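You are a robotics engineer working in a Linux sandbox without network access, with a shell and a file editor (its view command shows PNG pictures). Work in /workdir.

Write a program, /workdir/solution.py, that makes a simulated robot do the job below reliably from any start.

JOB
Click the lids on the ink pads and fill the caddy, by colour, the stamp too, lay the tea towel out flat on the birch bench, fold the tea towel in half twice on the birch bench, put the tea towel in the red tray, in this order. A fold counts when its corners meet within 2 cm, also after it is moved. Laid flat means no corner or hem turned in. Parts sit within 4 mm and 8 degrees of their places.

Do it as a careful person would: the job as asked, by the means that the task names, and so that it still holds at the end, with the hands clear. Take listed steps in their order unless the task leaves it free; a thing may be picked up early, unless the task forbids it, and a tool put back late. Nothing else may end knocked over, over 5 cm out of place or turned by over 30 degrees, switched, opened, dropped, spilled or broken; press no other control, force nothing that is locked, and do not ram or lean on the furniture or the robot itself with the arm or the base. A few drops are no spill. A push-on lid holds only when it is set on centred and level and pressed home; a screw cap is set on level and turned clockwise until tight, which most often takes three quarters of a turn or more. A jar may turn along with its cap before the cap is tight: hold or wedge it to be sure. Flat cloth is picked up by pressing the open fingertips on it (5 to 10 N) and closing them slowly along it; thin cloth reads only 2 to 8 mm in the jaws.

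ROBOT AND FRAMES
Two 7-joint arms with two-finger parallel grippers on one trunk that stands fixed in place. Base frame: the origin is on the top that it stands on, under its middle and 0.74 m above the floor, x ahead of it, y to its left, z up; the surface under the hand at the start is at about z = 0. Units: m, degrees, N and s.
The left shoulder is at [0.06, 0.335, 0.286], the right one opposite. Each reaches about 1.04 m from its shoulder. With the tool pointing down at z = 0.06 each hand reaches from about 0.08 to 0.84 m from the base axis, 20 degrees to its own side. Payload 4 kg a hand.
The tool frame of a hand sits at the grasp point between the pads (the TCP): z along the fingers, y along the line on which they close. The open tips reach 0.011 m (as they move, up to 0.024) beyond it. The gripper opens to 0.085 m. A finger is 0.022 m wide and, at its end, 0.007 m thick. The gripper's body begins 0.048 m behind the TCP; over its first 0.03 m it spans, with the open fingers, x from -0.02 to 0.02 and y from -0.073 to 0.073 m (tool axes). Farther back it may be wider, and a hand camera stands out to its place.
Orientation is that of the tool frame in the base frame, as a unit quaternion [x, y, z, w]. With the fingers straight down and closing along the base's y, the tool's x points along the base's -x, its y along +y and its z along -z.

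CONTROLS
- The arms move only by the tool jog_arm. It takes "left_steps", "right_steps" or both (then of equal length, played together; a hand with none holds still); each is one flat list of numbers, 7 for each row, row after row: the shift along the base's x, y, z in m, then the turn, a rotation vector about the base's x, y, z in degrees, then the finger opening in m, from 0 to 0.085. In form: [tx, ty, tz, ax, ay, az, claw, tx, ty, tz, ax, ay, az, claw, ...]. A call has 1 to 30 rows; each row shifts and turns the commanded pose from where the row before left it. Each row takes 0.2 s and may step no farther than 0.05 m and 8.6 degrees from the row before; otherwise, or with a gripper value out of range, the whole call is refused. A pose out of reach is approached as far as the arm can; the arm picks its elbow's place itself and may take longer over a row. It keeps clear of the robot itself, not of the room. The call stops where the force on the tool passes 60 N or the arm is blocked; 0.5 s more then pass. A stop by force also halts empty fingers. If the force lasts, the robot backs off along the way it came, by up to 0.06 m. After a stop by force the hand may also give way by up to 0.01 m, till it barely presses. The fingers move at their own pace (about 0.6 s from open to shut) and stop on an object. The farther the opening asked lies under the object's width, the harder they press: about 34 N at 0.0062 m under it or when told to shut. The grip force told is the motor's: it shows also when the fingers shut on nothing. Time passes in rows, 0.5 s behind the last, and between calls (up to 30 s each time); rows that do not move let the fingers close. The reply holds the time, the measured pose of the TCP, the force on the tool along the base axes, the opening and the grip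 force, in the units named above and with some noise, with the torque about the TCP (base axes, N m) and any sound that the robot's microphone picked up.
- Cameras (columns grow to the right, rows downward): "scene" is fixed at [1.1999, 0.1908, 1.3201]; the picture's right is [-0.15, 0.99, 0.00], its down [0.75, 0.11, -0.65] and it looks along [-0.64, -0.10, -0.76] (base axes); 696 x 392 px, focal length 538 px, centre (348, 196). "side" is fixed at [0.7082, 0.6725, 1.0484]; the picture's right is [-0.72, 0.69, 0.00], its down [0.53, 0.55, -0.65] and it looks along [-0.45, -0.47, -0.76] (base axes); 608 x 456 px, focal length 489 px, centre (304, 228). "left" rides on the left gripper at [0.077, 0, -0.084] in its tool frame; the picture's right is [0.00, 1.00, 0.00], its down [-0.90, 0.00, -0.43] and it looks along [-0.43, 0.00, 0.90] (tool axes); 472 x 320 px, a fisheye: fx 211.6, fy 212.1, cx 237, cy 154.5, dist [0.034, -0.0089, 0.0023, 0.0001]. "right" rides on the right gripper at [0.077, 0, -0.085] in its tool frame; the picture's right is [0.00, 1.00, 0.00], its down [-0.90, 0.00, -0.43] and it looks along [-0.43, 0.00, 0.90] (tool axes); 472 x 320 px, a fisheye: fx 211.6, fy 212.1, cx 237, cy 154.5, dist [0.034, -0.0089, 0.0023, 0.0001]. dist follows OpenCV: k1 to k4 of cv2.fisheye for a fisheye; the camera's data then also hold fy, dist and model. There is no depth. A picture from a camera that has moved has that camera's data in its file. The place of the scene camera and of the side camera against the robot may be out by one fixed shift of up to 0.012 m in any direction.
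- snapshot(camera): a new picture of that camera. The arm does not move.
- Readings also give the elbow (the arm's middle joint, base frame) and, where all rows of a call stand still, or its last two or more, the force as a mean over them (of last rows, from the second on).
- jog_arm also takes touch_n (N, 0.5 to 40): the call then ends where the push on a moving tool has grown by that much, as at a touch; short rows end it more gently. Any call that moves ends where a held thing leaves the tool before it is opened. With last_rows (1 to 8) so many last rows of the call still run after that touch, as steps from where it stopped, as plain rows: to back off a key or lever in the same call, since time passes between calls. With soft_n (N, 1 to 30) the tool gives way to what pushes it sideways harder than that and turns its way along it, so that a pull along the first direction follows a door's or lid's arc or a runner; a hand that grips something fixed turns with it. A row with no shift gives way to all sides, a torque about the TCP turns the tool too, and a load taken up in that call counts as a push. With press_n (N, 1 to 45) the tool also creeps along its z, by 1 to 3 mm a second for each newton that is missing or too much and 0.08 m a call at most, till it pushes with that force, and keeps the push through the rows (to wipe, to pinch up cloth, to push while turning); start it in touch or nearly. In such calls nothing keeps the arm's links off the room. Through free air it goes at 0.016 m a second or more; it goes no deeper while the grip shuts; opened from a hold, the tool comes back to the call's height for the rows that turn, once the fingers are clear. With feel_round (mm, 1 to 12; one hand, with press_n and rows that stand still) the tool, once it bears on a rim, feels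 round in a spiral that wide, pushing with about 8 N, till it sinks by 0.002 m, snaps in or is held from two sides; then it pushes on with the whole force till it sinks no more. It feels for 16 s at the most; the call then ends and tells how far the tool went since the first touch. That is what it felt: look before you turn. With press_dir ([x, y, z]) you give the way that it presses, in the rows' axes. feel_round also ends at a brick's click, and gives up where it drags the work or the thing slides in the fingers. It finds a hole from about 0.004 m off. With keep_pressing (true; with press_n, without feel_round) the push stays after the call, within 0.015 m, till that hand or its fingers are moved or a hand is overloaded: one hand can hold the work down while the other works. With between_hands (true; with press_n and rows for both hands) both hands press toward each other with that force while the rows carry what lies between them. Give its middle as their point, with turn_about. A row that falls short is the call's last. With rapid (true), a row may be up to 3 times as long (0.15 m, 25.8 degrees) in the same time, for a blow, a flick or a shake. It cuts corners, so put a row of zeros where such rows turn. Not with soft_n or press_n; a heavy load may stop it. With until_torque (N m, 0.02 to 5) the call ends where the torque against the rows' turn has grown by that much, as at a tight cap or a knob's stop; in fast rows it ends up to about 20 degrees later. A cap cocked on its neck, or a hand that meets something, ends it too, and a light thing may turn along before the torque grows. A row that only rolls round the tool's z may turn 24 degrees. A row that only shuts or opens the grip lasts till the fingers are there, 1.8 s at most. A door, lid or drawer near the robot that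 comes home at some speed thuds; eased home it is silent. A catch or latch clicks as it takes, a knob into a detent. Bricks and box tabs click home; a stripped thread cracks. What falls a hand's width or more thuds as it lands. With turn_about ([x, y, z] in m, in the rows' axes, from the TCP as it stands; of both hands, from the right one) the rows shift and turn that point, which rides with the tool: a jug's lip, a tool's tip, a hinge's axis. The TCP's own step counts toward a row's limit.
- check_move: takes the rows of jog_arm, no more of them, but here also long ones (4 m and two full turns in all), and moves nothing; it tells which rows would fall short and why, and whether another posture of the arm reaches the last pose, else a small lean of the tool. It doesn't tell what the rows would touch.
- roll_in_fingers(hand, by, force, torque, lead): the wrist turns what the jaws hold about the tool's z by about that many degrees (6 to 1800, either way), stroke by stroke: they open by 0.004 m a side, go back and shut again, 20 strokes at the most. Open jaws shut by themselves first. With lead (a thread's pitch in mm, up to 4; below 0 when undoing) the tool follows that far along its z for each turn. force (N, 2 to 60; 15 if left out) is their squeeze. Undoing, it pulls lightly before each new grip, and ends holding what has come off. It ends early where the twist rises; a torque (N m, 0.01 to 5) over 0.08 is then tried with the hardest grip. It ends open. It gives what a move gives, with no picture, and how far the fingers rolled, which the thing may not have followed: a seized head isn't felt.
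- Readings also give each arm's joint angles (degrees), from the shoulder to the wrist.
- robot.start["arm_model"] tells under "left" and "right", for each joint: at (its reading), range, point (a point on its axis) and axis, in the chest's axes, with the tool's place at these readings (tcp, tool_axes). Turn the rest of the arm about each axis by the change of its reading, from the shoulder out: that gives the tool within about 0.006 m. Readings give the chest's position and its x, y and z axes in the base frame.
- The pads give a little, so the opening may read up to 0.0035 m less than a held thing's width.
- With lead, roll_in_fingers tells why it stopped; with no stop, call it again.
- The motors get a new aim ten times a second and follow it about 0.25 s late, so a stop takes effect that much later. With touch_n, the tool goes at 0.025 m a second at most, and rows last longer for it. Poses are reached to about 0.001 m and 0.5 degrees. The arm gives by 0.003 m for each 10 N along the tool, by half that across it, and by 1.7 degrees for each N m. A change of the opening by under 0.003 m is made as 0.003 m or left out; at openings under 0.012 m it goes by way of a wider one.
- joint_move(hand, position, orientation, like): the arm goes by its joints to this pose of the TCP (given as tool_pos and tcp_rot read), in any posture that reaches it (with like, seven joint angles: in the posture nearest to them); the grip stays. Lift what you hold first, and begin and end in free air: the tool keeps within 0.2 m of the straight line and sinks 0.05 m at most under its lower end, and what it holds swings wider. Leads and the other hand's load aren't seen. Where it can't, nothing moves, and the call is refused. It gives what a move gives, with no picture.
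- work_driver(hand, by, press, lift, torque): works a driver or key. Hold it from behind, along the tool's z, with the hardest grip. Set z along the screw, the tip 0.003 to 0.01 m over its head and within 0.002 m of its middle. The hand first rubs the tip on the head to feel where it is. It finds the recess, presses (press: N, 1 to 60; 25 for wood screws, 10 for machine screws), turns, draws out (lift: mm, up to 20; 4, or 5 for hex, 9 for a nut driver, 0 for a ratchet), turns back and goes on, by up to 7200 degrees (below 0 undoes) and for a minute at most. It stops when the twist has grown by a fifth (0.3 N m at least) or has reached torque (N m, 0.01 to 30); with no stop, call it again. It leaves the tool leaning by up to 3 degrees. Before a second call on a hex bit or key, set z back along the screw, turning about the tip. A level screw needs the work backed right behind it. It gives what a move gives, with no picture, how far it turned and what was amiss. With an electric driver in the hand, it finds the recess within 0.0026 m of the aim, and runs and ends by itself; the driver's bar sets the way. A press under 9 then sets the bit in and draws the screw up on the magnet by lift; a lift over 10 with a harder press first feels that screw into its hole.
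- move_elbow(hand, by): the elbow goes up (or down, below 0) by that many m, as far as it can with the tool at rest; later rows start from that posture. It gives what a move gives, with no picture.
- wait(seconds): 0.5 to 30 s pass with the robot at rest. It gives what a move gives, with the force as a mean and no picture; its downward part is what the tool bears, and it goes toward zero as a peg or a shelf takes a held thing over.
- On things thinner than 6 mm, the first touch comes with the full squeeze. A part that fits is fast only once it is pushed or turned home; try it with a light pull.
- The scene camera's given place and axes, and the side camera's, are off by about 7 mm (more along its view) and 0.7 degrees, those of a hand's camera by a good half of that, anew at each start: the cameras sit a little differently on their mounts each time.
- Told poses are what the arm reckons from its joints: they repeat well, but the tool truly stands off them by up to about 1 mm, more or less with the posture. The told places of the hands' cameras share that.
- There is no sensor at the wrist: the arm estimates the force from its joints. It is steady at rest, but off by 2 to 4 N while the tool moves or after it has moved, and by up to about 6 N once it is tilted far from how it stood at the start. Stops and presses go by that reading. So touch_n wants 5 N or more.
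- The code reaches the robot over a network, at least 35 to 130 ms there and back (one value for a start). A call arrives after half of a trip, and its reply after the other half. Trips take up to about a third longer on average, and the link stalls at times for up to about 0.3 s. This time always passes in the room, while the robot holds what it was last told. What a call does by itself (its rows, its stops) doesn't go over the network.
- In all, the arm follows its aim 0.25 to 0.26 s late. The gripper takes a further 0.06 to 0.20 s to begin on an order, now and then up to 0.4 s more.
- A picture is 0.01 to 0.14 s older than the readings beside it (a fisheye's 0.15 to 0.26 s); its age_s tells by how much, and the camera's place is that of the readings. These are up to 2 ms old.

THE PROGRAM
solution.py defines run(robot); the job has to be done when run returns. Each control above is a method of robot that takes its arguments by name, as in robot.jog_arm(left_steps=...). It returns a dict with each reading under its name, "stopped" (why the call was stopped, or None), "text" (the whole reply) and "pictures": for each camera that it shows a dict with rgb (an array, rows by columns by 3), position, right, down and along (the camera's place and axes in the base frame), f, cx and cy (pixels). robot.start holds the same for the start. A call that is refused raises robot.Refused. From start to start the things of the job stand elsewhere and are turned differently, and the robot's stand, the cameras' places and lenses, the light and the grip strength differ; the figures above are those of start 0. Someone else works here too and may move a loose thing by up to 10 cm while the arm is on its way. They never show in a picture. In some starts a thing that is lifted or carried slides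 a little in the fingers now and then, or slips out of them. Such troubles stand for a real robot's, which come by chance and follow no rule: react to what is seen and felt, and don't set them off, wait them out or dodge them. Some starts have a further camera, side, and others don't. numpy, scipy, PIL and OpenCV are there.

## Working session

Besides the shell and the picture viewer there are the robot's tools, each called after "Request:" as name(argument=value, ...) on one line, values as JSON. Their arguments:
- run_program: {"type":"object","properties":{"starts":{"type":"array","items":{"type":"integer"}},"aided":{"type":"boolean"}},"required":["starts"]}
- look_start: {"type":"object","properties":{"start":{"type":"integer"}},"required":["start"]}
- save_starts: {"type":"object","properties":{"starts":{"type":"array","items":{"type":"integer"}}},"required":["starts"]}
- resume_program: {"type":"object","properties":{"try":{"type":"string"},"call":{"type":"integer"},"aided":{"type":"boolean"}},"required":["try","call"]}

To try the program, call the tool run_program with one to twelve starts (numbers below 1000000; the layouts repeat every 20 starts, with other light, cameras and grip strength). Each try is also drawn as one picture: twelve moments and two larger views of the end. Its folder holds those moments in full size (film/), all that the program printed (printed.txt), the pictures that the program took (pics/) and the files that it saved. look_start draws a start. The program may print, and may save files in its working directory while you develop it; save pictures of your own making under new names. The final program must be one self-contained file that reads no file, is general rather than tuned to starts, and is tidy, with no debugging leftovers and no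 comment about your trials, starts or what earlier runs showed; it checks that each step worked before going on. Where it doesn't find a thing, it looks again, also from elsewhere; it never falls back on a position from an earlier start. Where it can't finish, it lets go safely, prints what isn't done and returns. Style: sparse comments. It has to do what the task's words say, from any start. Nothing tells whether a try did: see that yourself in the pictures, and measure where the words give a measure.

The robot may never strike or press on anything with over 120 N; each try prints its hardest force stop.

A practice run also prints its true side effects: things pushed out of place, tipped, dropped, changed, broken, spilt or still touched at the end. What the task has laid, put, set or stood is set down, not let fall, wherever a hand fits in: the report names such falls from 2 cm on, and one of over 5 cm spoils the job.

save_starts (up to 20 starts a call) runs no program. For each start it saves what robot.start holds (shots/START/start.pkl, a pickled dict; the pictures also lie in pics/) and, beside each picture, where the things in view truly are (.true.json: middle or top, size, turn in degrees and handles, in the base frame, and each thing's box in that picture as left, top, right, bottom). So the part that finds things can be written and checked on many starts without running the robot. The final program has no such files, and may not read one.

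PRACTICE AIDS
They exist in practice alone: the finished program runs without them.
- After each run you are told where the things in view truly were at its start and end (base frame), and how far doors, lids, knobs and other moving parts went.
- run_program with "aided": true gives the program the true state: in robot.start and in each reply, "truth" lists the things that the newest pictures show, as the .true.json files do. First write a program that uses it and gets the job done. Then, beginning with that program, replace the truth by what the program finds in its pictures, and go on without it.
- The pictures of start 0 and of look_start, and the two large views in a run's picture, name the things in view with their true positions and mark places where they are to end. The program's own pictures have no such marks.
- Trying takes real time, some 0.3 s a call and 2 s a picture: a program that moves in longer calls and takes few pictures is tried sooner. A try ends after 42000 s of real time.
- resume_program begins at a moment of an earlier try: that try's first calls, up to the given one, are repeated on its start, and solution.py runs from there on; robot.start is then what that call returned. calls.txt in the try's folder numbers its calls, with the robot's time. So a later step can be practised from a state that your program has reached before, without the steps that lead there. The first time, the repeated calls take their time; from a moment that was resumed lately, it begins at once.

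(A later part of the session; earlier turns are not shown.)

View /workdir/tmp/a.png

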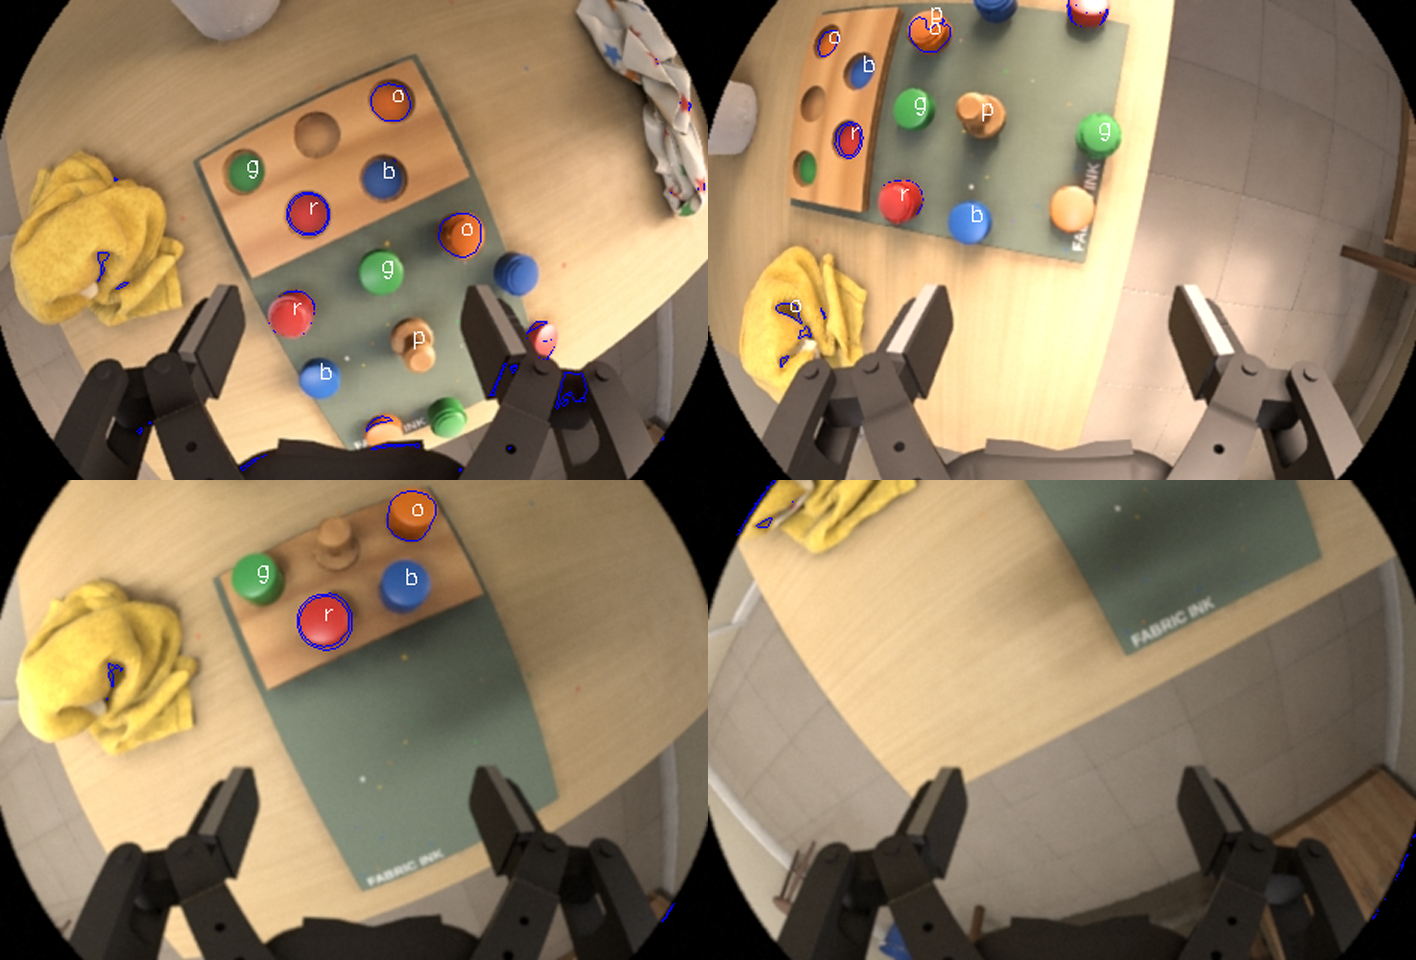

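```bash
cd /workdir && wc -l src/*.py exp/*.py dev/*.py && cat ba.sh b.sh br.sh && cat src/a_core.py src/g_run.py
```

```text
   324 src/a_core.py
   256 src/b_sight.py
   116 src/c_bench.py
   334 src/d_ink.py
   105 src/e_cloth.py
   413 src/f_towel.py
    25 src/g_run.py
    12 exp/c1.py
    33 exp/dbg.py
    23 exp/dbg_ink.py
    44 exp/dbg_towel.py
    33 exp/e1.py
    16 exp/e2.py
    60 exp/e3.py
    28 exp/e4.py
    10 exp/e5.py
     9 exp/e6.py
    33 exp/e7.py
    18 exp/e8.py
    13 exp/e9.py
   115 exp/e_cloth_face.py
   283 exp/f_towel_042.py
   349 exp/f_towel_047.py
   382 exp/f_towel_049.py
   232 exp/f_towel_C.py
   248 exp/f_towel_P.py
   235 exp/f_towel_Q.py
   262 exp/f_towel_face.py
   258 exp/f_towel_flip.py
   240 exp/f_towel_straddle.py
    21 exp/lib3.py
    79 exp/lib4.py
    12 exp/r_all.py
     6 exp/r_b.py
    13 exp/r_f1.py
    35 exp/r_ff.py
     6 exp/r_fold.py
     2 exp/r_ink.py
    12 exp/r_p2.py
    12 exp/r_sp.py
     6 exp/r_t1.py
     8 exp/res.py
     3 exp/x.py
     7 dev/ed.py
    27 dev/lib.py
    21 dev/masks.py
    14 dev/mont.py
    12 dev/moved.py
     9 dev/pl.py
    18 dev/rim.py
    24 dev/s.py
    17 dev/surv.py
    12 dev/tab.py
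    22 dev/wall.py
    13 dev/wells.py
  4920 total
#!/bin/bash
cd /workdir; ./b.sh src/*.py exp/dbg.py exp/dbg_ink.py exp/dbg_towel.py exp/r_all.py "$@"
#!/bin/bash
cd /workdir; cat "$@" > solution.py; python3 -m py_compile solution.py
#!/bin/bash
# br.sh RUN CALL script
cd /workdir; (echo; echo "CALL=$2"; grep -m1 ^STATE runs/$1/log.txt | sed 's/^STATE /STATE=/') > tmp/state.py; ./bt.sh exp/res.py tmp/state.py $3
"""Caps the ink pads, fills the caddy, then spreads, folds and trays the tea towel."""
import contextlib
import itertools

import cv2
import numpy as np
from scipy import ndimage, optimize
from scipy.spatial.transform import Rotation as Rot

HANDS = ("left", "right")
SIDE = {"left": 1.0, "right": -1.0}
OTHER = {"left": "right", "right": "left"}
OPEN = 0.085
UP = np.array([0.0, 0.0, 1.0])
SHOULDER = {h: np.array([0.06, 0.335 * SIDE[h], 0.286]) for h in HANDS}
WRIST = 0.31                # from the wrist's centre to the TCP
ARM_SPAN = (0.262, 0.72)    # from the shoulder to the wrist's centre
UPPER_ARM, FOREARM = 0.42, 0.314
WRIST_BEND = 112
TIP = 0.0235                # from the TCP to the shut fingertips
LENS = np.array([0.077, 0.0, -0.085])


class Trouble(Exception):
    """A step did not work."""


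# ---------------------------------------------------------------- geometry

def norm(v):
    return float(np.linalg.norm(v))


def unit(v):
    return np.asarray(v, float) / max(norm(v), 1e-9)


def at(xy, z):
    return np.array([xy[0], xy[1], z], float)


def heading(deg):
    return np.array([np.cos(np.radians(deg)), np.sin(np.radians(deg))])


def bearing(v):
    return float(np.degrees(np.arctan2(v[1], v[0])))


def wrap(deg, period=360.0):
    return (deg + period / 2) % period - period / 2


def down(yaw=0.0, lean=0.0):
    """Fingers down; a positive lean swings the tips toward the camera's side."""
    return Rot.from_euler("ZY", [yaw, 180.0 + lean], degrees=True)


def turned(rotvec):
    return Rot.from_rotvec(rotvec, degrees=True)


def finger_reach(gap):
    return float(np.interp(gap, [0.02, 0.037, 0.055, 0.065, 0.085], [TIP, 0.0225, 0.0194, 0.0172, 0.0106]))


def arm_vector(hand, position, rotation):
    return position - rotation.apply(UP * WRIST) - SHOULDER[hand]


def yaw_and_tilt(rotation):
    back = -rotation.apply(UP)
    tilt = unit(np.cross(UP, back)) * np.degrees(np.arccos(np.clip(back[2], -1, 1)))
    return bearing(-(turned(-tilt) * rotation).apply([1, 0, 0])), tilt


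def wrist_roll(hand, position, rotation):
    """How far the last joint is from the middle of its range."""
    return wrap(yaw_and_tilt(rotation)[0] - bearing(arm_vector(hand, position, rotation)) - SIDE[hand] * 167)


def overreach(hand, position, rotation):
    """1 if the wrist is too far from the shoulder or bent too much, -1 if too near or almost straight, else 0."""
    arm = arm_vector(hand, position, rotation)
    span, out = norm(arm), unit(arm)
    if not ARM_SPAN[0] < span < ARM_SPAN[1]:
        return np.sign(span - 0.5)
    up, along = unit(UP - out * out[2]), (UPPER_ARM ** 2 - FOREARM ** 2 + span ** 2) / (2 * span)
    forearm = unit(arm - out * along - up * np.sqrt(UPPER_ARM ** 2 - along ** 2))
    if forearm @ rotation.apply(UP) < np.cos(np.radians(WRIST_BEND)):
        return 1
    return -int(np.cross(forearm, rotation.apply(UP)) @ np.cross(up, out) < 0.2)


def reachable(hand, position, rotation):
    return not overreach(hand, position, rotation) and abs(wrist_roll(hand, position, rotation)) < 160


def eased(hand, position, rotation):
    """The pose, tilted about the fingertips as far as the arm needs to reach it."""
    tip = position + rotation.apply(UP * TIP)
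    for _ in range(60):
        way = overreach(hand, position, rotation)
        if not way:
            break
        rotation = turned(way * unit(np.cross(rotation.apply(UP), arm_vector(hand, position, rotation)))) * rotation
        position = tip - rotation.apply(UP * TIP)
    return position, rotation


def tip_pose(xy, height, rotation):
    return at(xy, height) - rotation.apply(UP * TIP), rotation


def lens_pose(xy, height, rotation):
    return at(xy, height) - rotation.apply(LENS), rotation


class View:
    """A picture with its camera model."""

    def __init__(self, pic, mount=np.zeros(6)):
        self.rgb = np.asarray(pic["rgb"], np.float32)
        self.told = np.array([pic[k] for k in ("position", "right", "down", "along")], float)
        self.f = np.array([pic["f"], pic.get("fy", pic["f"])], float)
        self.c = np.array([pic["cx"], pic["cy"]], float) - 0.5
        self.fisheye = pic.get("model") == "fisheye"
        self.dist = np.array(pic["dist"], float)[:4] if self.fisheye else np.zeros(4)
        self.clear = np.ones(self.rgb.shape[:2], bool)
        self.hand = None
        self.remount(mount)

    def remount(self, mount):
        self.pos = self.told[0] + mount[:3] @ self.told[1:]
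        self.axes = Rot.from_rotvec(mount[3:]).as_matrix() @ self.told[1:]

    def _bend(self, t):
        k, s = self.dist, t * t
        return t * (1 + s * (k[0] + s * (k[1] + s * (k[2] + s * k[3]))))

    def project(self, points):
        q = (np.asarray(points, float) - self.pos) @ self.axes.T
        if not self.fisheye:
            return q[..., :2] / np.maximum(q[..., 2:], 1e-3) * self.f + self.c
        r = np.maximum(np.hypot(q[..., 0], q[..., 1]), 1e-9)
        scale = self._bend(np.arctan2(r, q[..., 2])) / r
        return q[..., :2] * scale[..., None] * self.f + self.c

    def rays(self, pixels):
        m = (np.asarray(pixels, float) - self.c) / self.f
        r = np.maximum(np.linalg.norm(m, axis=-1, keepdims=True), 1e-9)
        t = r if self.fisheye else np.arctan(r)
        for _ in range(6 if self.fisheye else 0):
            t = t * r / self._bend(t)
        return np.concatenate([m / r * np.sin(t), np.cos(t)], -1) @ self.axes

    def on_plane(self, pixels, z):
        d = self.rays(pixels)
        return self.pos + d * (z - self.pos[2]) / np.minimum(d[..., 2:], -1e-3)

    def hide_robot(self, hand, readings):
        """Mask the rim of the lens, this hand's fingers, the trunk and the arms."""
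        self.hand = hand
        rays = self.rays(np.dstack(np.indices(self.clear.shape)[::-1]))
        hidden = (rays @ self.axes[2] < 0.48).astype(np.uint8)
        balls = [(UP * z, 0.06) for z in np.arange(0.0, 0.5, 0.05)]
        for h in HANDS:
            tcp, rot = np.array(readings[h + "_tool_pos"]), Rot.from_quat(readings[h + "_tcp_rot"])
            gap = readings[h + "_finger_gap"]
            y, z = gap / 2, finger_reach(gap)
            frames = [(0.011, y, y + 0.008, z), (0.012, y, y + 0.016, z - 0.034),
                      (0.016, y - 0.002, y + 0.031, z - 0.042), (0.021, 0.005, 0.075, -0.075), (0.021, 0.005, 0.075, -0.11)]
            blocks = [[(i * x, s * w, d) for x, *ys, d in pair for w in ys for i in (-1, 1)]
                      for pair in zip(frames, frames[1:]) for s in (-1, 1)]
            blocks.append(list(itertools.product((-0.036, 0.036), (-0.04, 0.04), (-0.066, -0.11))))
            for block in blocks:
                corners = tcp + rot.apply(block)
                if h == hand or np.all((corners - self.pos) @ self.axes[2] > 0):
                    cv2.fillConvexPoly(hidden, cv2.convexHull(np.int32(self.project(corners) + 0.5)), 1)
            balls += [(at(SHOULDER[h], z), 0.08) for z in np.arange(0.0, 0.35, 0.05)]
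            if h != hand:
                wrist, elbow = tcp - rot.apply(UP * WRIST), np.array(readings[h + "_elbow"])
                balls += [(tcp - rot.apply(UP * d), 0.03 + 0.2 * d) for d in np.linspace(0.09, WRIST, 7)]
                balls += [(tcp + rot.apply(LENS - UP * 0.015), 0.04)]
                balls += [(p, 0.085) for p in np.linspace(wrist, elbow, 8)]
        for centre, radius in balls:
            distance = max(norm(centre - self.pos), radius * 1.05)
            hidden[rays @ unit(centre - self.pos) > np.sqrt(1 - (radius / distance) ** 2)] = 1
        self.clear = cv2.dilate(hidden, np.ones((7, 7))) == 0


# ---------------------------------------------------------------- the robot

class Arms:
    """Absolute moves and pictures on top of the robot's relative rows."""

    def __init__(self, robot):
        self.robot = robot
        self.now = dict(robot.start)
        self.aim = {h: (self.pos(h), self.rot(h)) for h in HANDS}
        self.snaps = 0
        self.mount = {h: np.zeros(6) for h in HANDS}
        self.claw = {h: 0.0 if self.now[h + "_grasp_force"] > 5 else min(OPEN, self.gap(h)) for h in HANDS}

    def pos(self, hand):
        return np.array(self.now[hand + "_tool_pos"], float)

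    def rot(self, hand):
        return Rot.from_quat(self.now[hand + "_tcp_rot"])

    def gap(self, hand):
        return float(self.now[hand + "_finger_gap"])

    def force(self, hand):
        return np.array(self.now[hand + "_ft_force"], float)

    def call(self, name, **args):
        try:
            reply = getattr(self.robot, name)(**args)
        except self.robot.Refused as refusal:
            raise Trouble(f"the robot refused {name}: {refusal}") from refusal
        self.now.update(reply)
        self.snaps += sum("heard" in line and "snap" in line for line in reply["text"].splitlines())
        return reply

    def look(self, hand):
        view = View(self.call("snapshot", camera=hand)["pictures"][hand], self.mount[hand])
        view.hide_robot(hand, self.now)
        return view

    def wait(self, seconds):
        return self.call("wait", seconds=seconds)

    def rows(self, rows, **options):
        count = len(next(iter(rows.values())))
        for i in range(0, count, 30):
            steps = {h + "_steps": [float(x) for x in np.ravel(r[i:i + 30])] for h, r in rows.items()}
            reply = self.call("jog_arm", **steps, **options)
            for h, r in rows.items():
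                self._track(h, r[i:i + 30], bool(reply["stopped"]) or "press_n" in options)
            if reply["stopped"]:
                break
        return reply

    def _track(self, hand, rows, lost):
        """Follow the commanded pose, which the next rows start from."""
        p, r = self.aim[hand]
        for row in rows:
            p, r = p + row[:3], Rot.from_rotvec(row[3:6], degrees=True) * r
        miss, turn = self.pos(hand) - p, (self.rot(hand) * r.inv()).as_rotvec()
        resting = norm(rows[-1][:3]) < 0.006 and norm(rows[-1][3:6]) < 1.5
        trust = float(lost or norm(self.force(hand)) < 7 and (resting or norm(miss) > 0.005))
        self.aim[hand] = (p + trust * miss, Rot.from_rotvec(trust * turn) * r)

    def follow(self, paths, speed=0.22, spin=40.0, settle=0, **options):
        """paths: hand -> list of (position, rotation or None); the hands pass them together."""
        rows = {h: [] for h in paths}
        last = {h: self.aim[h] for h in paths}
        for poses in zip(*paths.values()):
            legs = {}
            for h, (p, r) in zip(paths, poses):
                r = last[h][1] if r is None else r
                legs[h] = np.r_[p - last[h][0], (r * last[h][1].inv()).as_rotvec(degrees=True)]
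                last[h] = (np.asarray(p, float), r)
            seconds = max(max(norm(d[:3]) / speed, norm(d[3:]) / spin) for d in legs.values())
            n = max(1, int(np.ceil(seconds / 0.2)))
            for h, d in legs.items():
                rows[h] += [np.r_[d / n, self.claw[h]]] * n
        return self.rows({h: r + [np.r_[np.zeros(6), self.claw[h]]] * settle for h, r in rows.items()}, **options)

    def go(self, paths, **options):
        """Like follow, but within the arms' reach and turning the way round that the wrists allow."""
        fine = {}
        for h, poses in paths.items():
            fine[h], (p0, r0) = [], self.aim[h]
            roll = -SIDE[h] * self.now[h + "_joint angles"][6]
            roll += wrap(wrist_roll(h, p0, r0) - roll)
            for p1, r1 in poses:
                p1, r1 = eased(h, np.asarray(p1, float), r0 if r1 is None else r1)
                (yaw0, tilt0), (yaw1, tilt1) = yaw_and_tilt(r0), yaw_and_tilt(r1)
                swing = wrist_roll(h, p1, r1) - roll
                swing += wrap(yaw1 - yaw0 - swing)
                fine[h] += [eased(h, p0 + (p1 - p0) * s, turned(tilt0 + (tilt1 - tilt0) * s) * down(yaw0 + swing * s))
                            for s in (1 / 3, 2 / 3, 1.0)]
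                p0, r0, roll = p1, r1, wrist_roll(h, p1, r1)
        reply = self.follow(fine, **options)
        for h in paths:
            self.raise_elbow(h)
            self.unwind(h)
        return reply

    def unwind(self, hand):
        """With the upper arm upright, joints 1 and 3 drift against each other; undo that while the hand is free."""
        like = list(self.now[hand + "_joint angles"])
        if abs(like[2]) > (55 if abs(like[1]) < 15 else 95) and self.gap(hand) > 0.08 and self.pos(hand)[2] > 0.18:
            like[:3] = wrap(like[0] - like[2]), like[1] * np.cos(np.radians(like[2])), 0
            with contextlib.suppress(Trouble):
                self.call("joint_move", hand=hand, position=self.pos(hand).tolist(),
                          orientation=self.rot(hand).as_quat().tolist(), like=[float(a) for a in like])
                self.aim[hand] = self.pos(hand), self.rot(hand)

    def raise_elbow(self, hand):
        """Turns of the wrist swing the elbow aside, toward the other arm too; put it back on top."""
        arm = unit(arm_vector(hand, self.pos(hand), self.rot(hand)))
        inward, elbow = SIDE[hand] * unit(np.cross(arm, UP)), self.now[hand + "_elbow"] - SHOULDER[hand]
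        aside, above = elbow @ inward, elbow @ unit(UP - arm * arm[2])
        if aside > 0.07 or aside < -0.2:
            with contextlib.suppress(Trouble):
                self.call("move_elbow", hand=hand, by=float(np.clip(np.hypot(aside, above) - above, 0.02, 0.3)))

    def move(self, hand, position, rotation=None, **options):
        return self.follow({hand: [(np.asarray(position, float), rotation)]}, **options)

    def shift(self, hand, delta, **options):
        return self.move(hand, self.aim[hand][0] + delta, **options)

    def grip(self, hands, opening, steps=1, hold=0, **options):
        rows = {}
        for h in [hands] if isinstance(hands, str) else hands:
            ramp = np.linspace(min(OPEN, max(self.gap(h), 0.0)), opening, steps + 1)[1:]
            rows[h] = [np.r_[np.zeros(6), g] for g in list(ramp) + [opening] * hold]
            self.claw[h] = opening
        return self.rows(rows, **options)



# ---------------------------------------------------------------- the whole job

def run(robot):
    arms, job = Arms(robot), None
    undone = "the caddy is not filled and the tea towel is not spread, folded or in the tray"
    try:
        bench = Bench(arms)
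        ink = job = InkJob(arms, bench)
        ink.calibrate()
        ink.find_wells()
        ink.run()
        undone = "the tea towel is not folded in the tray"
        job = TowelJob(arms, bench)
        job.run()
        undone, job = "the caddy is no longer full", ink
        bench.park(OTHER[ink.hand])
        ink.run()
        print("The caddy is filled and the tea towel lies folded in the tray.")
    except Exception as trouble:
        print(f"Not done: {undone} ({trouble}).")
        if job is not None:
            with contextlib.suppress(Trouble):
                job.put_down()
```

```bash
cd /workdir && cat src/f_towel.py | head -520
```

```text
# ---------------------------------------------------------------- handling the towel

OVERHANG = {1: 0.026, 2: 0.031, 4: 0.031}   # by layers; a single one droops
SLANT = 50                  # of the fingers against the towel's length, in a grip by the faces
BITE = 0.024


def abreast(hand, span, yaw, lean, turn, xy, height, pitch, curl=0.0):
    """The pose of one of two hands that mirror each other; curl stands the left one up, away from the wall."""
    curl *= hand == "left"
    rotation = turned(UP * (turn + curl)) * turned([0, pitch - curl / 4, 0]) * down(SIDE[hand] * yaw, lean - curl)
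    return tip_pose(xy + heading(turn + 90) * SIDE[hand] * span / 2, height, rotation)


class TowelJob:
    def __init__(self, arms, bench):
        if bench.edge is None or bench.tray is None:
            raise Trouble("the bench's edge or the red tray is not in sight")
        self.arms, self.bench = arms, bench
        self.holding = set()
        self.tried = []

    def spot(self, back, aside=0.0):
        """So far from the bench's front edge and from the middle of the bare lane."""
        low, high = self.bench.lane()
        spare = max((high - low - TOWEL[1]) / 2 - 0.03, 0.0)
        return np.array([self.bench.edge - 0.01 - back, np.clip(0.0, (low + high) / 2 - spare, (low + high) / 2 + spare) + aside])

    # Looking

    def see(self, *stations, z=0.003):
        views = []
        for poses in stations:
            self.arms.go({h: [pose] for h, pose in poses.items()}, settle=1)
            views += [self.arms.look(h) for h in poses]
        return Cloth(self.bench, views, z)

    def overview(self, *centres, height=0.38, z=0.003):
        return self.see(*[{h: lens_pose(centre + [0, SIDE[h] * 0.1], height, down(SIDE[h] * 90, 12)) for h in HANDS}
                          for centre in centres or [self.spot(0.235)]], z=z)

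    def close_look(self, aside=0.0):
        self.arms.claw = dict.fromkeys(HANDS, 0.0)
        return self.overview(self.spot(0.34, aside), self.spot(0.1, aside), height=0.23)

    def survey(self):
        """Take the bench's edge and the tray's place anew, from close by."""
        arms = self.arms
        arms.claw = dict.fromkeys(HANDS, OPEN)
        arms.go({h: [lens_pose(self.spot(0.06, SIDE[h] * 0.12), 0.3, down(SIDE[h] * 20, 20))] for h in HANDS}, settle=1)
        self.bench.sharpen_edge([arms.look(h) for h in HANDS])
        self.find_tray()

    def find_tray(self):
        self.arms.claw["left"] = OPEN
        if not any(self.bench.see_tray("left", self.view_of_tray(height)) for height in (0.36, 0.44, 0.52)):
            raise Trouble("the red tray is not in sight")

    def view_of_tray(self, height):
        self.arms.go({"left": [lens_pose(self.bench.tray.centre - [0, 0.03], height, down(90, 32))], "right": [self.aside("right")]}, settle=1)
        return self.arms.look("left")

    def cloth_in_tray(self):
        """The outline of what covers the tray's floor, or None."""
        tray = self.bench.tray
        plan = Plan(self.view_of_tray(0.36), tray.centre, 0.2, 0.01, 0.0015)
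        red = paints(plan.rgb, self.bench.wood["left"])["tray"]
        return plan.largest(closed(opened(~red & plan.clear & (tray.depth(plan.xy) > 0.0), 3), 12), 0.006)

    def aside(self, hand):
        return tip_pose(self.spot(0.13, SIDE[hand] * 0.38), 0.22, down(SIDE[hand] * 45))

    # Handling

    def carry(self, paths, **options):
        """Move, and notice if the cloth has left a hand."""
        reply = self.arms.go(paths, **options)
        lost = {h for h in self.holding if self.arms.gap(h) < 0.0007}
        self.holding -= lost
        if lost:
            raise Trouble("the tea towel is not in the fingers")
        goals = {h: p + (self.arms.rot(h) if r is None else r).apply(UP * TIP) for h, (*_, (p, r)) in paths.items()}
        if "touch_n" not in options and (reply["stopped"] or any(norm(self.tips(h) - goals[h]) > 0.025 for h in paths)):
            raise Trouble("a hand did not get to its place")

    def sweep(self, stops, span, yaw, lean=0.0, turn=0.0, **options):
        self.carry({h: [abreast(h, span, yaw, lean, turn, *stop) for stop in stops] for h in HANDS}, **options)

    def pinch(self, grips, top=0.006):
        """grips: hand -> spot, rotation, opening."""
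        arms = self.arms
        for hand, (_, _, opening) in grips.items():
            arms.claw[hand] = opening
        for height, speed in ((top + 0.065, 0.22), (top, 0.08)):
            self.carry({h: [tip_pose(spot, height, rotation)] for h, (spot, rotation, _) in grips.items()}, speed=speed)
        arms.rows({h: [np.r_[np.zeros(6), arms.claw[h]]] * 5 + [np.zeros(7)] * 2 for h in grips}, press_n=7)
        arms.claw.update(dict.fromkeys(grips, 0.0))
        if any(arms.now[h + "_grasp_force"] < 15 for h in grips):
            arms.wait(0.5)
        self.holding |= set(grips)
        self.carry({h: [(arms.aim[h][0] + UP * 0.03, None)] for h in grips})

    def pinch_tips(self, cloth, tips, depth):
        grips = {}
        for hand, tip in tips.items():
            spot, inward, opening = cloth.straddle(tip, depth)
            way = -1 if abs(wrist_roll(hand, at(spot, TIP), down(bearing(-inward)))) < 155 else 1
            grips[hand] = spot, down(bearing(way * inward)), opening
        self.pinch(grips)

    def release(self, hands, opening=0.04, away=(0.0, 0.0)):
        self.arms.grip(hands, opening)
        self.holding -= set(hands)
        self.arms.follow({h: [(self.arms.aim[h][0] + at(away, z), None) for z in (0.02, 0.07)] for h in hands}, speed=0.12)

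    def tips(self, hand):
        return self.arms.pos(hand) + self.arms.rot(hand).apply(UP * TIP)

    def span(self):
        return norm(self.tips("left") - self.tips("right"))

    def stretch(self, most):
        """Draw the hands apart till the cloth between them is taut."""
        step = unit(self.tips("left") - self.tips("right")) * (most - self.span()) / 2
        self.carry({h: [(self.arms.aim[h][0] + SIDE[h] * step, None)] for h in HANDS}, touch_n=5, speed=0.025)
        return self.span()

    def put_down(self):
        """Get both hands up and free, with the towel on the bench."""
        arms, hands = self.arms, sorted(self.holding)
        arms.go({h: [(arms.aim[h][0] + UP * max(0.0, 0.14 - self.tips(h)[2]), None)] for h in HANDS}, speed=0.12)
        if hands:
            half = np.clip(self.span() / 2, 0.055, 0.09) * (len(hands) - 1)
            arms.go({h: [tip_pose(self.spot(0.22, SIDE[h] * half), z, down(SIDE[h] * 90, 40)) if h in hands else self.aside(h)
                         for z in (0.4, 0.05)] for h in HANDS}, speed=0.18)
            self.release(hands)

    # Spreading

    def take_from_tray(self):
        line = self.cloth_in_tray()
        if line is None:
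            raise Trouble("the tea towel is not in sight")
        self.pinch({"left": ((3 * line.mean(0) + self.bench.tray.centre) / 4, down(90), 0.05)}, 0.02)
        self.carry({"left": [tip_pose(self.spot(0.17, 0.17), 0.42, down(120))]})
        return "left"

    def take_heap(self):
        try:
            cloth = self.overview()
        except Trouble:
            return self.take_from_tray()

        def merit(tip):
            room = [-Box(corners).depth(tip) for corners, _ in self.bench.obstacles()]
            room += [norm(tip - SHOULDER[h][:2]) - 0.2 for h in HANDS] + [norm(tip - p) for p in self.tried[-2:]]
            room = min(*room, self.bench.edge + 0.01 - tip[0], tip[0] - 0.08, 0.04)
            return 3 * room + 0.1 * norm(tip - cloth.points.mean(0)) - np.sqrt(len(cloth.near(tip, 0.07)) * cloth.cell)

        tip = max((cloth.tip(heading(angle)) for angle in range(0, 360, 20)), key=merit)
        self.tried.append(tip)
        hand = "left" if tip[1] > 0.04 else "right"
        if norm(tip - SHOULDER[hand][:2]) < 0.29:
            hand = OTHER[hand]
        self.arms.go({OTHER[hand]: [self.aside(OTHER[hand])]})
        self.pinch_tips(cloth, {hand: tip}, 0.022)
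        return hand

    def take_lowest(self, holder):
        """Let the towel hang, trail its lowest tip on the bench and pinch that with the other hand."""
        taker, side = OTHER[holder], SIDE[holder]
        path = [tip_pose(self.spot(back, side * y), z, down(side * 150)) for back, y, z in (
            (0.2, 0.0, 0.4), (0.055, -0.07, 0.545), (0.27, 0.03, 0.33), (0.415, 0.1, 0.16))]
        self.arms.claw[taker] = OPEN
        self.carry({holder: path[:2], taker: [self.aside(taker)] * 2})
        self.carry({holder: path[2:]}, speed=0.2)
        tip = self.spot(0.13, -side * 0.04)
        for height in (0.3, 0.26, 0.26):
            above = np.array([max(tip[0], self.spot(0.17)[0]), tip[1]])
            cloth = self.see({taker: lens_pose(above, height, down(-side * 25, 18))})
            tip = cloth.tip(heading(-side * 25))
            if cloth.shows(tip) and norm(tip - above) < 0.1:
                break
        if norm(tip - self.tips(holder)[:2]) < 0.16:
            raise Trouble("the tea towel's lowest tip does not show")
        self.pinch_tips(cloth, {taker: tip}, 0.019)

    def take_diagonal(self):
        """Hand over hand, till the hands hold opposite corners."""
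        for turn in range(9):
            try:
                holder = next(iter(self.holding), None) or self.take_heap()
                taker = OTHER[holder]
                self.take_lowest(holder)
                span = min(self.span(), 0.4)
                self.sweep([(self.spot(0.2), 0.22, 0)], span, 90, turn=SIDE[holder] * 35)
                self.sweep([(self.spot(0.15, 0.03), 0.3, 0)], span, 90)
                if self.stretch(0.525) > 0.5 - 0.006 * turn:
                    return
                self.carry({h: [tip_pose(self.spot(back, SIDE[h] * y), z, down(SIDE[h] * 120))]
                            for h, back, y, z in ((taker, 0.17, 0.04, 0.36), (holder, 0.25, 0.16, 0.2))})
                self.release([holder], 0.06, [0, SIDE[holder] * 0.04])
            except Trouble as trouble:
                print(f"Trying again: {trouble}.")
                if len(self.holding) > 1 or turn % 2:
                    self.put_down()
        raise Trouble("two opposite corners of the tea towel were not found")

    def take_short_hem(self):
        """Trail the two hanging corners; the one that sticks out most ends the short hem of the nearer hand."""
        span = self.span() - 0.012
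        self.sweep([(self.spot(0.35), 0.27, 0)], span, 90)
        self.sweep([(self.spot(0.16), 0.11, 10), (self.spot(0.065), 0.075, 20)], span, 90, 30, settle=1)
        tip = Cloth(self.bench, [self.arms.look(h) for h in HANDS]).tip(heading(180))
        kept, free = sorted(HANDS, key=lambda h: norm(self.tips(h)[:2] - tip))
        self.carry({free: [tip_pose(self.spot(0.08, SIDE[free] * 0.2), 0.05, down(SIDE[free] * 90))],
                    kept: [tip_pose(self.tips(kept)[:2] - [0.01, 0], 0.06, down(SIDE[kept] * 90))]})
        self.release([free], 0.06)
        for depth in (0.016, 0.022):
            self.arms.claw[free] = OPEN
            cloth = self.see({free: lens_pose(tip, 0.27, down(SIDE[free] * 170, 15))})
            tip = cloth.tip(heading(180), tip)
            with contextlib.suppress(Trouble):
                return self.pinch_tips(cloth, {free: tip}, depth)
        raise Trouble("the tea towel's next corner is not in the fingers")

    def lay_out(self):
        """Held by a short hem: let it hang and draw it in over the bench's edge."""
        self.sweep([(self.spot(0.17), 0.22, 0), (self.spot(0.13), 0.44, 0)], 0.22, 135)
        span = self.stretch(TOWEL[1] + 0.005)
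        if not -0.11 < span - TOWEL[1] < 0.0:
            raise Trouble("the hands do not hold a short hem")
        self.sweep([(self.spot(back), z, pitch) for back, z, pitch in (
            (-0.045, 0.43, -20), (-0.045, 0.31, -10), (0.255, 0.06, 0), (0.43, 0.016, 15))], span - 0.006, 135)
        self.release(HANDS)
        return self.overview()

    def hang_over_edge(self, span):
        self.sweep([(self.spot(back), z, 0) for back, z in ((0.14, 0.45), (-0.045, 0.45), (-0.045, 0.31))], span, 90, SLANT - 5, speed=0.18)

    def turn_over(self, cloth):
        """Pinched corners stay creased: lay it out again by the faces of its far corners, and stroke those flat."""
        span, _ = self.take_far_end(cloth, 1)
        self.hang_over_edge(span)
        self.carry({h: [abreast(h, span, 70, 25, 0, self.spot(0.255), 0.07, 0), abreast(h, span, 45, 0, 0, self.spot(0.41), 0.02, 15)]
                    for h in HANDS})
        self.arms.grip(HANDS, 0.02)
        self.holding = set()
        self.carry({h: [abreast(h, span + wider, 45, 0, 0, self.spot(back), z, 15) for back, wider, z in (
            (0.42, 0.02, 0.007), (0.442, 0.07, 0.007), (0.43, 0.07, 0.07))] for h in HANDS}, speed=0.08)
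        return self.overview()

    def stroke(self, hand, corner, outward):
        """The path of shut fingertips that skim outward over a corner."""
        yaw = min((bearing(outward) + k for k in (0, 90, 180, 270)), key=lambda y: abs(wrap(y - SIDE[hand] * 120)))
        ground = max(self.bench.ground(corner + outward * along, 0.015) for along in (-0.05, -0.02, 0.008))
        path = []
        for along, z in ((-0.055, 0.05), (-0.05, 0.004), (0.008, 0.0035), (0.008, 0.05)):
            rotation = eased(hand, *tip_pose(corner + outward * along, z, down(yaw)))[1]
            path.append(tip_pose(corner + outward * along, ground + z + np.abs(rotation.as_matrix()[2, :2]) @ [0.011, 0.007], rotation))
        return path

    def smooth(self, cloth):
        """Brush down the corners that stand up or curl in."""
        if cloth.area < 0.65 * TOWEL.prod() or np.any(2 * cloth.box.half > TOWEL + 0.06) or abs(bearing(cloth.box.axes[0])) > 25:
            raise Trouble("the tea towel does not lie open")
        self.arms.claw = dict.fromkeys(HANDS, 0.0)
        for way in (1, -1):
            paths = {h: self.stroke(h, cloth.corner([way, SIDE[h]])[0], unit([way, SIDE[h]] @ cloth.box.axes)) for h in HANDS}
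            self.carry({h: path[:1] for h, path in paths.items()})
            self.carry({h: path[1:] for h, path in paths.items()}, speed=0.07)
        return self.close_look()

    def spread(self):
        self.take_diagonal()
        self.take_short_hem()
        cloth = self.smooth(self.lay_out())
        for allowance in (0.0, 0.001, 0.002, 0.003):
            sides, missing = cloth.shape()
            if cloth.area > 0.975 * TOWEL.prod() and missing < 0.005 + allowance and np.min(sides - np.repeat(TOWEL, 2)) > -0.009 - allowance:
                return cloth
            cloth = self.smooth(self.turn_over(cloth))
        raise Trouble("the tea towel does not lie flat")

    # Folding

    def check_fold(self, cloth, size):
        """Layers that miss each other make the outline too large or notch its corners."""
        sides, missing = cloth.shape()
        excess = sides - np.repeat(size, 2)
        if excess.max() > 0.011 or excess.min() < -0.02 or missing > 0.011 or cloth.area < 0.92 * size.prod():
            raise Trouble("the corners of the tea towel do not meet")
        return cloth

    def fold_once(self, cloth):
        """Lift it by the middles of the short hems, so that the halves hang together, and lay it on its side."""
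        corners = np.array([cloth.corner(q)[0] for q in QUADRANTS])
        near, far = corners[2:].mean(0), corners[:2].mean(0)
        self.pinch({"left": (cloth.inside(near, far, 0.014), down(bearing(near - far)), 0.045),
                    "right": (cloth.inside(far, near, 0.014), down(bearing(far - near)), 0.045)})
        span, drop = self.span(), TOWEL[1] / 2
        self.carry({h: [(self.arms.aim[h][0] + UP * drop, None)] for h in HANDS}, speed=0.15)
        self.sweep([(self.spot(0.235, y), z, 0) for y, z in (
            (0.16, drop), (0.11, drop - 0.035), (0.04, drop - 0.055), (-0.04, 0.4 * drop), (-0.1, 0.012))], span, 90, turn=90, speed=0.13)
        self.release(HANDS, 0.025, [0, -0.035])
        return self.check_fold(self.close_look(-0.025), TOWEL / [1, 2])

    def slide_out(self, cloth, overhang):
        """Press on the far end and slide it a little over the bench's edge; tells the y of its corners."""
        arms = self.arms
        left, right = (cloth.corner(q)[0] for q in QUADRANTS[:2])
        middle, width, turn = (left + right) / 2, norm(left - right), bearing(left - right) - 90
        if width < 0.14 or abs(turn) > 35 or middle[0] < self.bench.edge - 0.22:
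            raise Trouble("the tea towel's far end does not face the bench's edge")
        low, high = self.bench.lane()
        span = width - 2 * max(0.018, low + 0.018 - right[1], left[1] - high + 0.03)
        goal = np.array([self.bench.edge + overhang - 0.04, min(middle[1], high - 0.04 - width / 2)])
        arms.claw = dict.fromkeys(HANDS, 0.0)
        self.sweep([(middle - heading(turn) * 0.04, z, 0) for z in (0.06, 0.012)], span, 270, -12, turn)
        steps = {h: (goal + [0, SIDE[h] * span / 2] - self.tips(h)[:2]) / 14 for h in HANDS}
        arms.rows({h: [np.zeros(7)] * 4 + [np.r_[steps[h], np.zeros(5)]] * 14 for h in HANDS}, press_n=5)
        self.carry({h: [(arms.aim[h][0] + UP * 0.06, None)] for h in HANDS})
        return {h: goal[1] + SIDE[h] * width / 2 for h in HANDS}

    def take_far_end(self, cloth, layers):
        """Clamp both far corners by their faces; tells the span and how much cloth lies beyond the fingertips."""
        arms, sides = self.arms, self.slide_out(cloth, OVERHANG[layers])

        def pose(hand, x, y, z, gap=OPEN):
            rotation = turned([0, 52, 0]) * down(SIDE[hand] * 90, SLANT)
            lower_tip = rotation.apply([0, -SIDE[hand] * gap / 2, finger_reach(gap)])
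            return np.array([self.bench.edge + x, sides[hand] + SIDE[hand] * (y - BITE), z]) - lower_tip, rotation

        arms.claw = dict.fromkeys(HANDS, OPEN)
        self.carry({h: [pose(h, 0.028, 0.05, 0.05)] for h in HANDS})
        self.carry({h: [pose(h, 0.025, 0.05, -0.036), pose(h, 0.012, 0.04, -0.036)] for h in HANDS}, speed=0.1)
        for out in (0.012, 0.015, 0.019):
            self.carry({h: [pose(h, out, 0, -0.036)] for h in HANDS}, speed=0.08, settle=1)
            if not arms.follow({h: [pose(h, out, 0, 0.007)] for h in HANDS}, touch_n=8, speed=0.025)["stopped"]:
                break
        else:
            self.carry({h: [pose(h, 0.06, 0.05, z) for z in (-0.036, 0.1)] for h in HANDS}, speed=0.1)
            raise Trouble("the fingers do not get past the bench's edge")
        gaps = np.linspace(OPEN, 0, 8)
        ways = {h: np.diff([pose(h, out, 0, 0.007, gap)[0] for gap in [*gaps, 0, 0, 0]], axis=0) for h in HANDS}
        arms.rows({h: [np.r_[step, 0, 0, 0, gap] for step, gap in zip(ways[h], [*gaps, 0, 0])] for h in HANDS})
        arms.claw = dict.fromkeys(HANDS, 0.0)
        self.holding = set(HANDS)
        log([(arms.gap(h), self.tips(h), arms.force(h)) for h in HANDS])
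        if not all(layers * 0.0007 < arms.gap(h) < 0.014 for h in HANDS):
            self.slip_off()
            raise Trouble("not all layers of the tea towel are in the fingers")
        span, start = self.span(), (self.tips("left") + self.tips("right"))[:2] / 2
        self.sweep([(start - [0.05, 0], 0.14, 30), (start - [0.1, 0], 0.27, 10)], span, 90, SLANT, speed=0.15)
        return span, OVERHANG[layers] - out

    def slip_off(self):
        """Draw the fingers out of a grip by the faces."""
        arms = self.arms
        arms.grip(HANDS, max(map(arms.gap, HANDS)) + 0.012)
        self.holding = set()
        arms.go({h: [(arms.aim[h][0] - arms.rot(h).apply(UP * back) + UP * z, None) for back, z in ((0.037, 0.0), (0.05, 0.04))]
                 for h in HANDS}, speed=0.08)

    def fold_again(self, cloth):
        """Hang it by the far end, draw the lower half in over the edge and bring the held end back onto the other."""
        span, free = self.take_far_end(cloth, 2)
        for allowance in (0.0, 0.002, 0.004):
            self.hang_over_edge(span)
            self.sweep([(self.spot(back), z, 0) for back, z in ((0.335, 0.27), (0.32, 0.2), (0.275, 0.13))],
                       span, 90, SLANT - 5, speed=0.18, settle=1)
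            lower = Cloth(self.bench, [self.arms.look(h) for h in HANDS], 0.004, self.tips("left")[0] + 0.02)
            (left, notch), (right, _) = map(lower.corner, QUADRANTS[:2])
            log('  LOWER', left, right, norm(left - right), notch)
            if abs(norm(left - right) - TOWEL[1] / 2) < 0.006 + allowance and notch < 0.006 + allowance and left[0] < self.bench.edge - 0.015:
                break
        else:
            raise Trouble("the layers of the tea towel have shifted")
        turn = bearing(left - right) - 90
        goal = (left + right) / 2 - heading(turn) * (free + 0.003)
        self.sweep([(goal - heading(turn) * 0.03, 0.07, 35), (goal, 0.026, 45)], span, 90, SLANT, turn, speed=0.08)
        self.slip_off()
        return self.check_fold(self.overview(goal - [0.09, 0], height=0.26, z=0.006), TOWEL / 2)

    def put_in_tray(self, cloth):
        tray, length = self.bench.tray, TOWEL[0] / 2
        (span, _), turn = self.take_far_end(cloth, 4), 0.85 * bearing(tray.axes[0])
        self.sweep([(tray.centre + heading(turn) * x, *rest) for x, *rest in (
            (-0.11, length + 0.06, 0, 10), (-0.115, length + 0.005, 0, 10), (-0.05, 0.8 * length, 15, 12),
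            (0.035, 0.5 * length, 35, 25), (0.072, 0.06, 40, 35))], span, 90, SLANT - 5, turn, speed=0.15)
        wrist(self.arms, 'tray'); towel(self.arms, 'tray')
        self.slip_off()
        line = self.cloth_in_tray()
        log('TRAY', line is not None and (Box(line).half * 2000, cv2.contourArea(np.float32(line)) / TOWEL.prod(), tray.depth(line).min()))
        if line is None or np.abs(2 * np.sort(Box(line).half)[::-1] - TOWEL / 2).max() > 0.018 or tray.depth(line).min() < 0.002:
            raise Trouble("the tea towel does not lie folded in the tray")

    # The job

    def run(self):
        for _ in range(6):
            try:
                self.survey()
                folded = self.fold_again(self.fold_once(self.spread()))
                self.find_tray()
                self.put_in_tray(folded)
                return
            except Trouble as trouble:
                print(f"Starting on the tea towel again: {trouble}.")
                self.put_down()
        raise Trouble("the tea towel would not stay folded")
```

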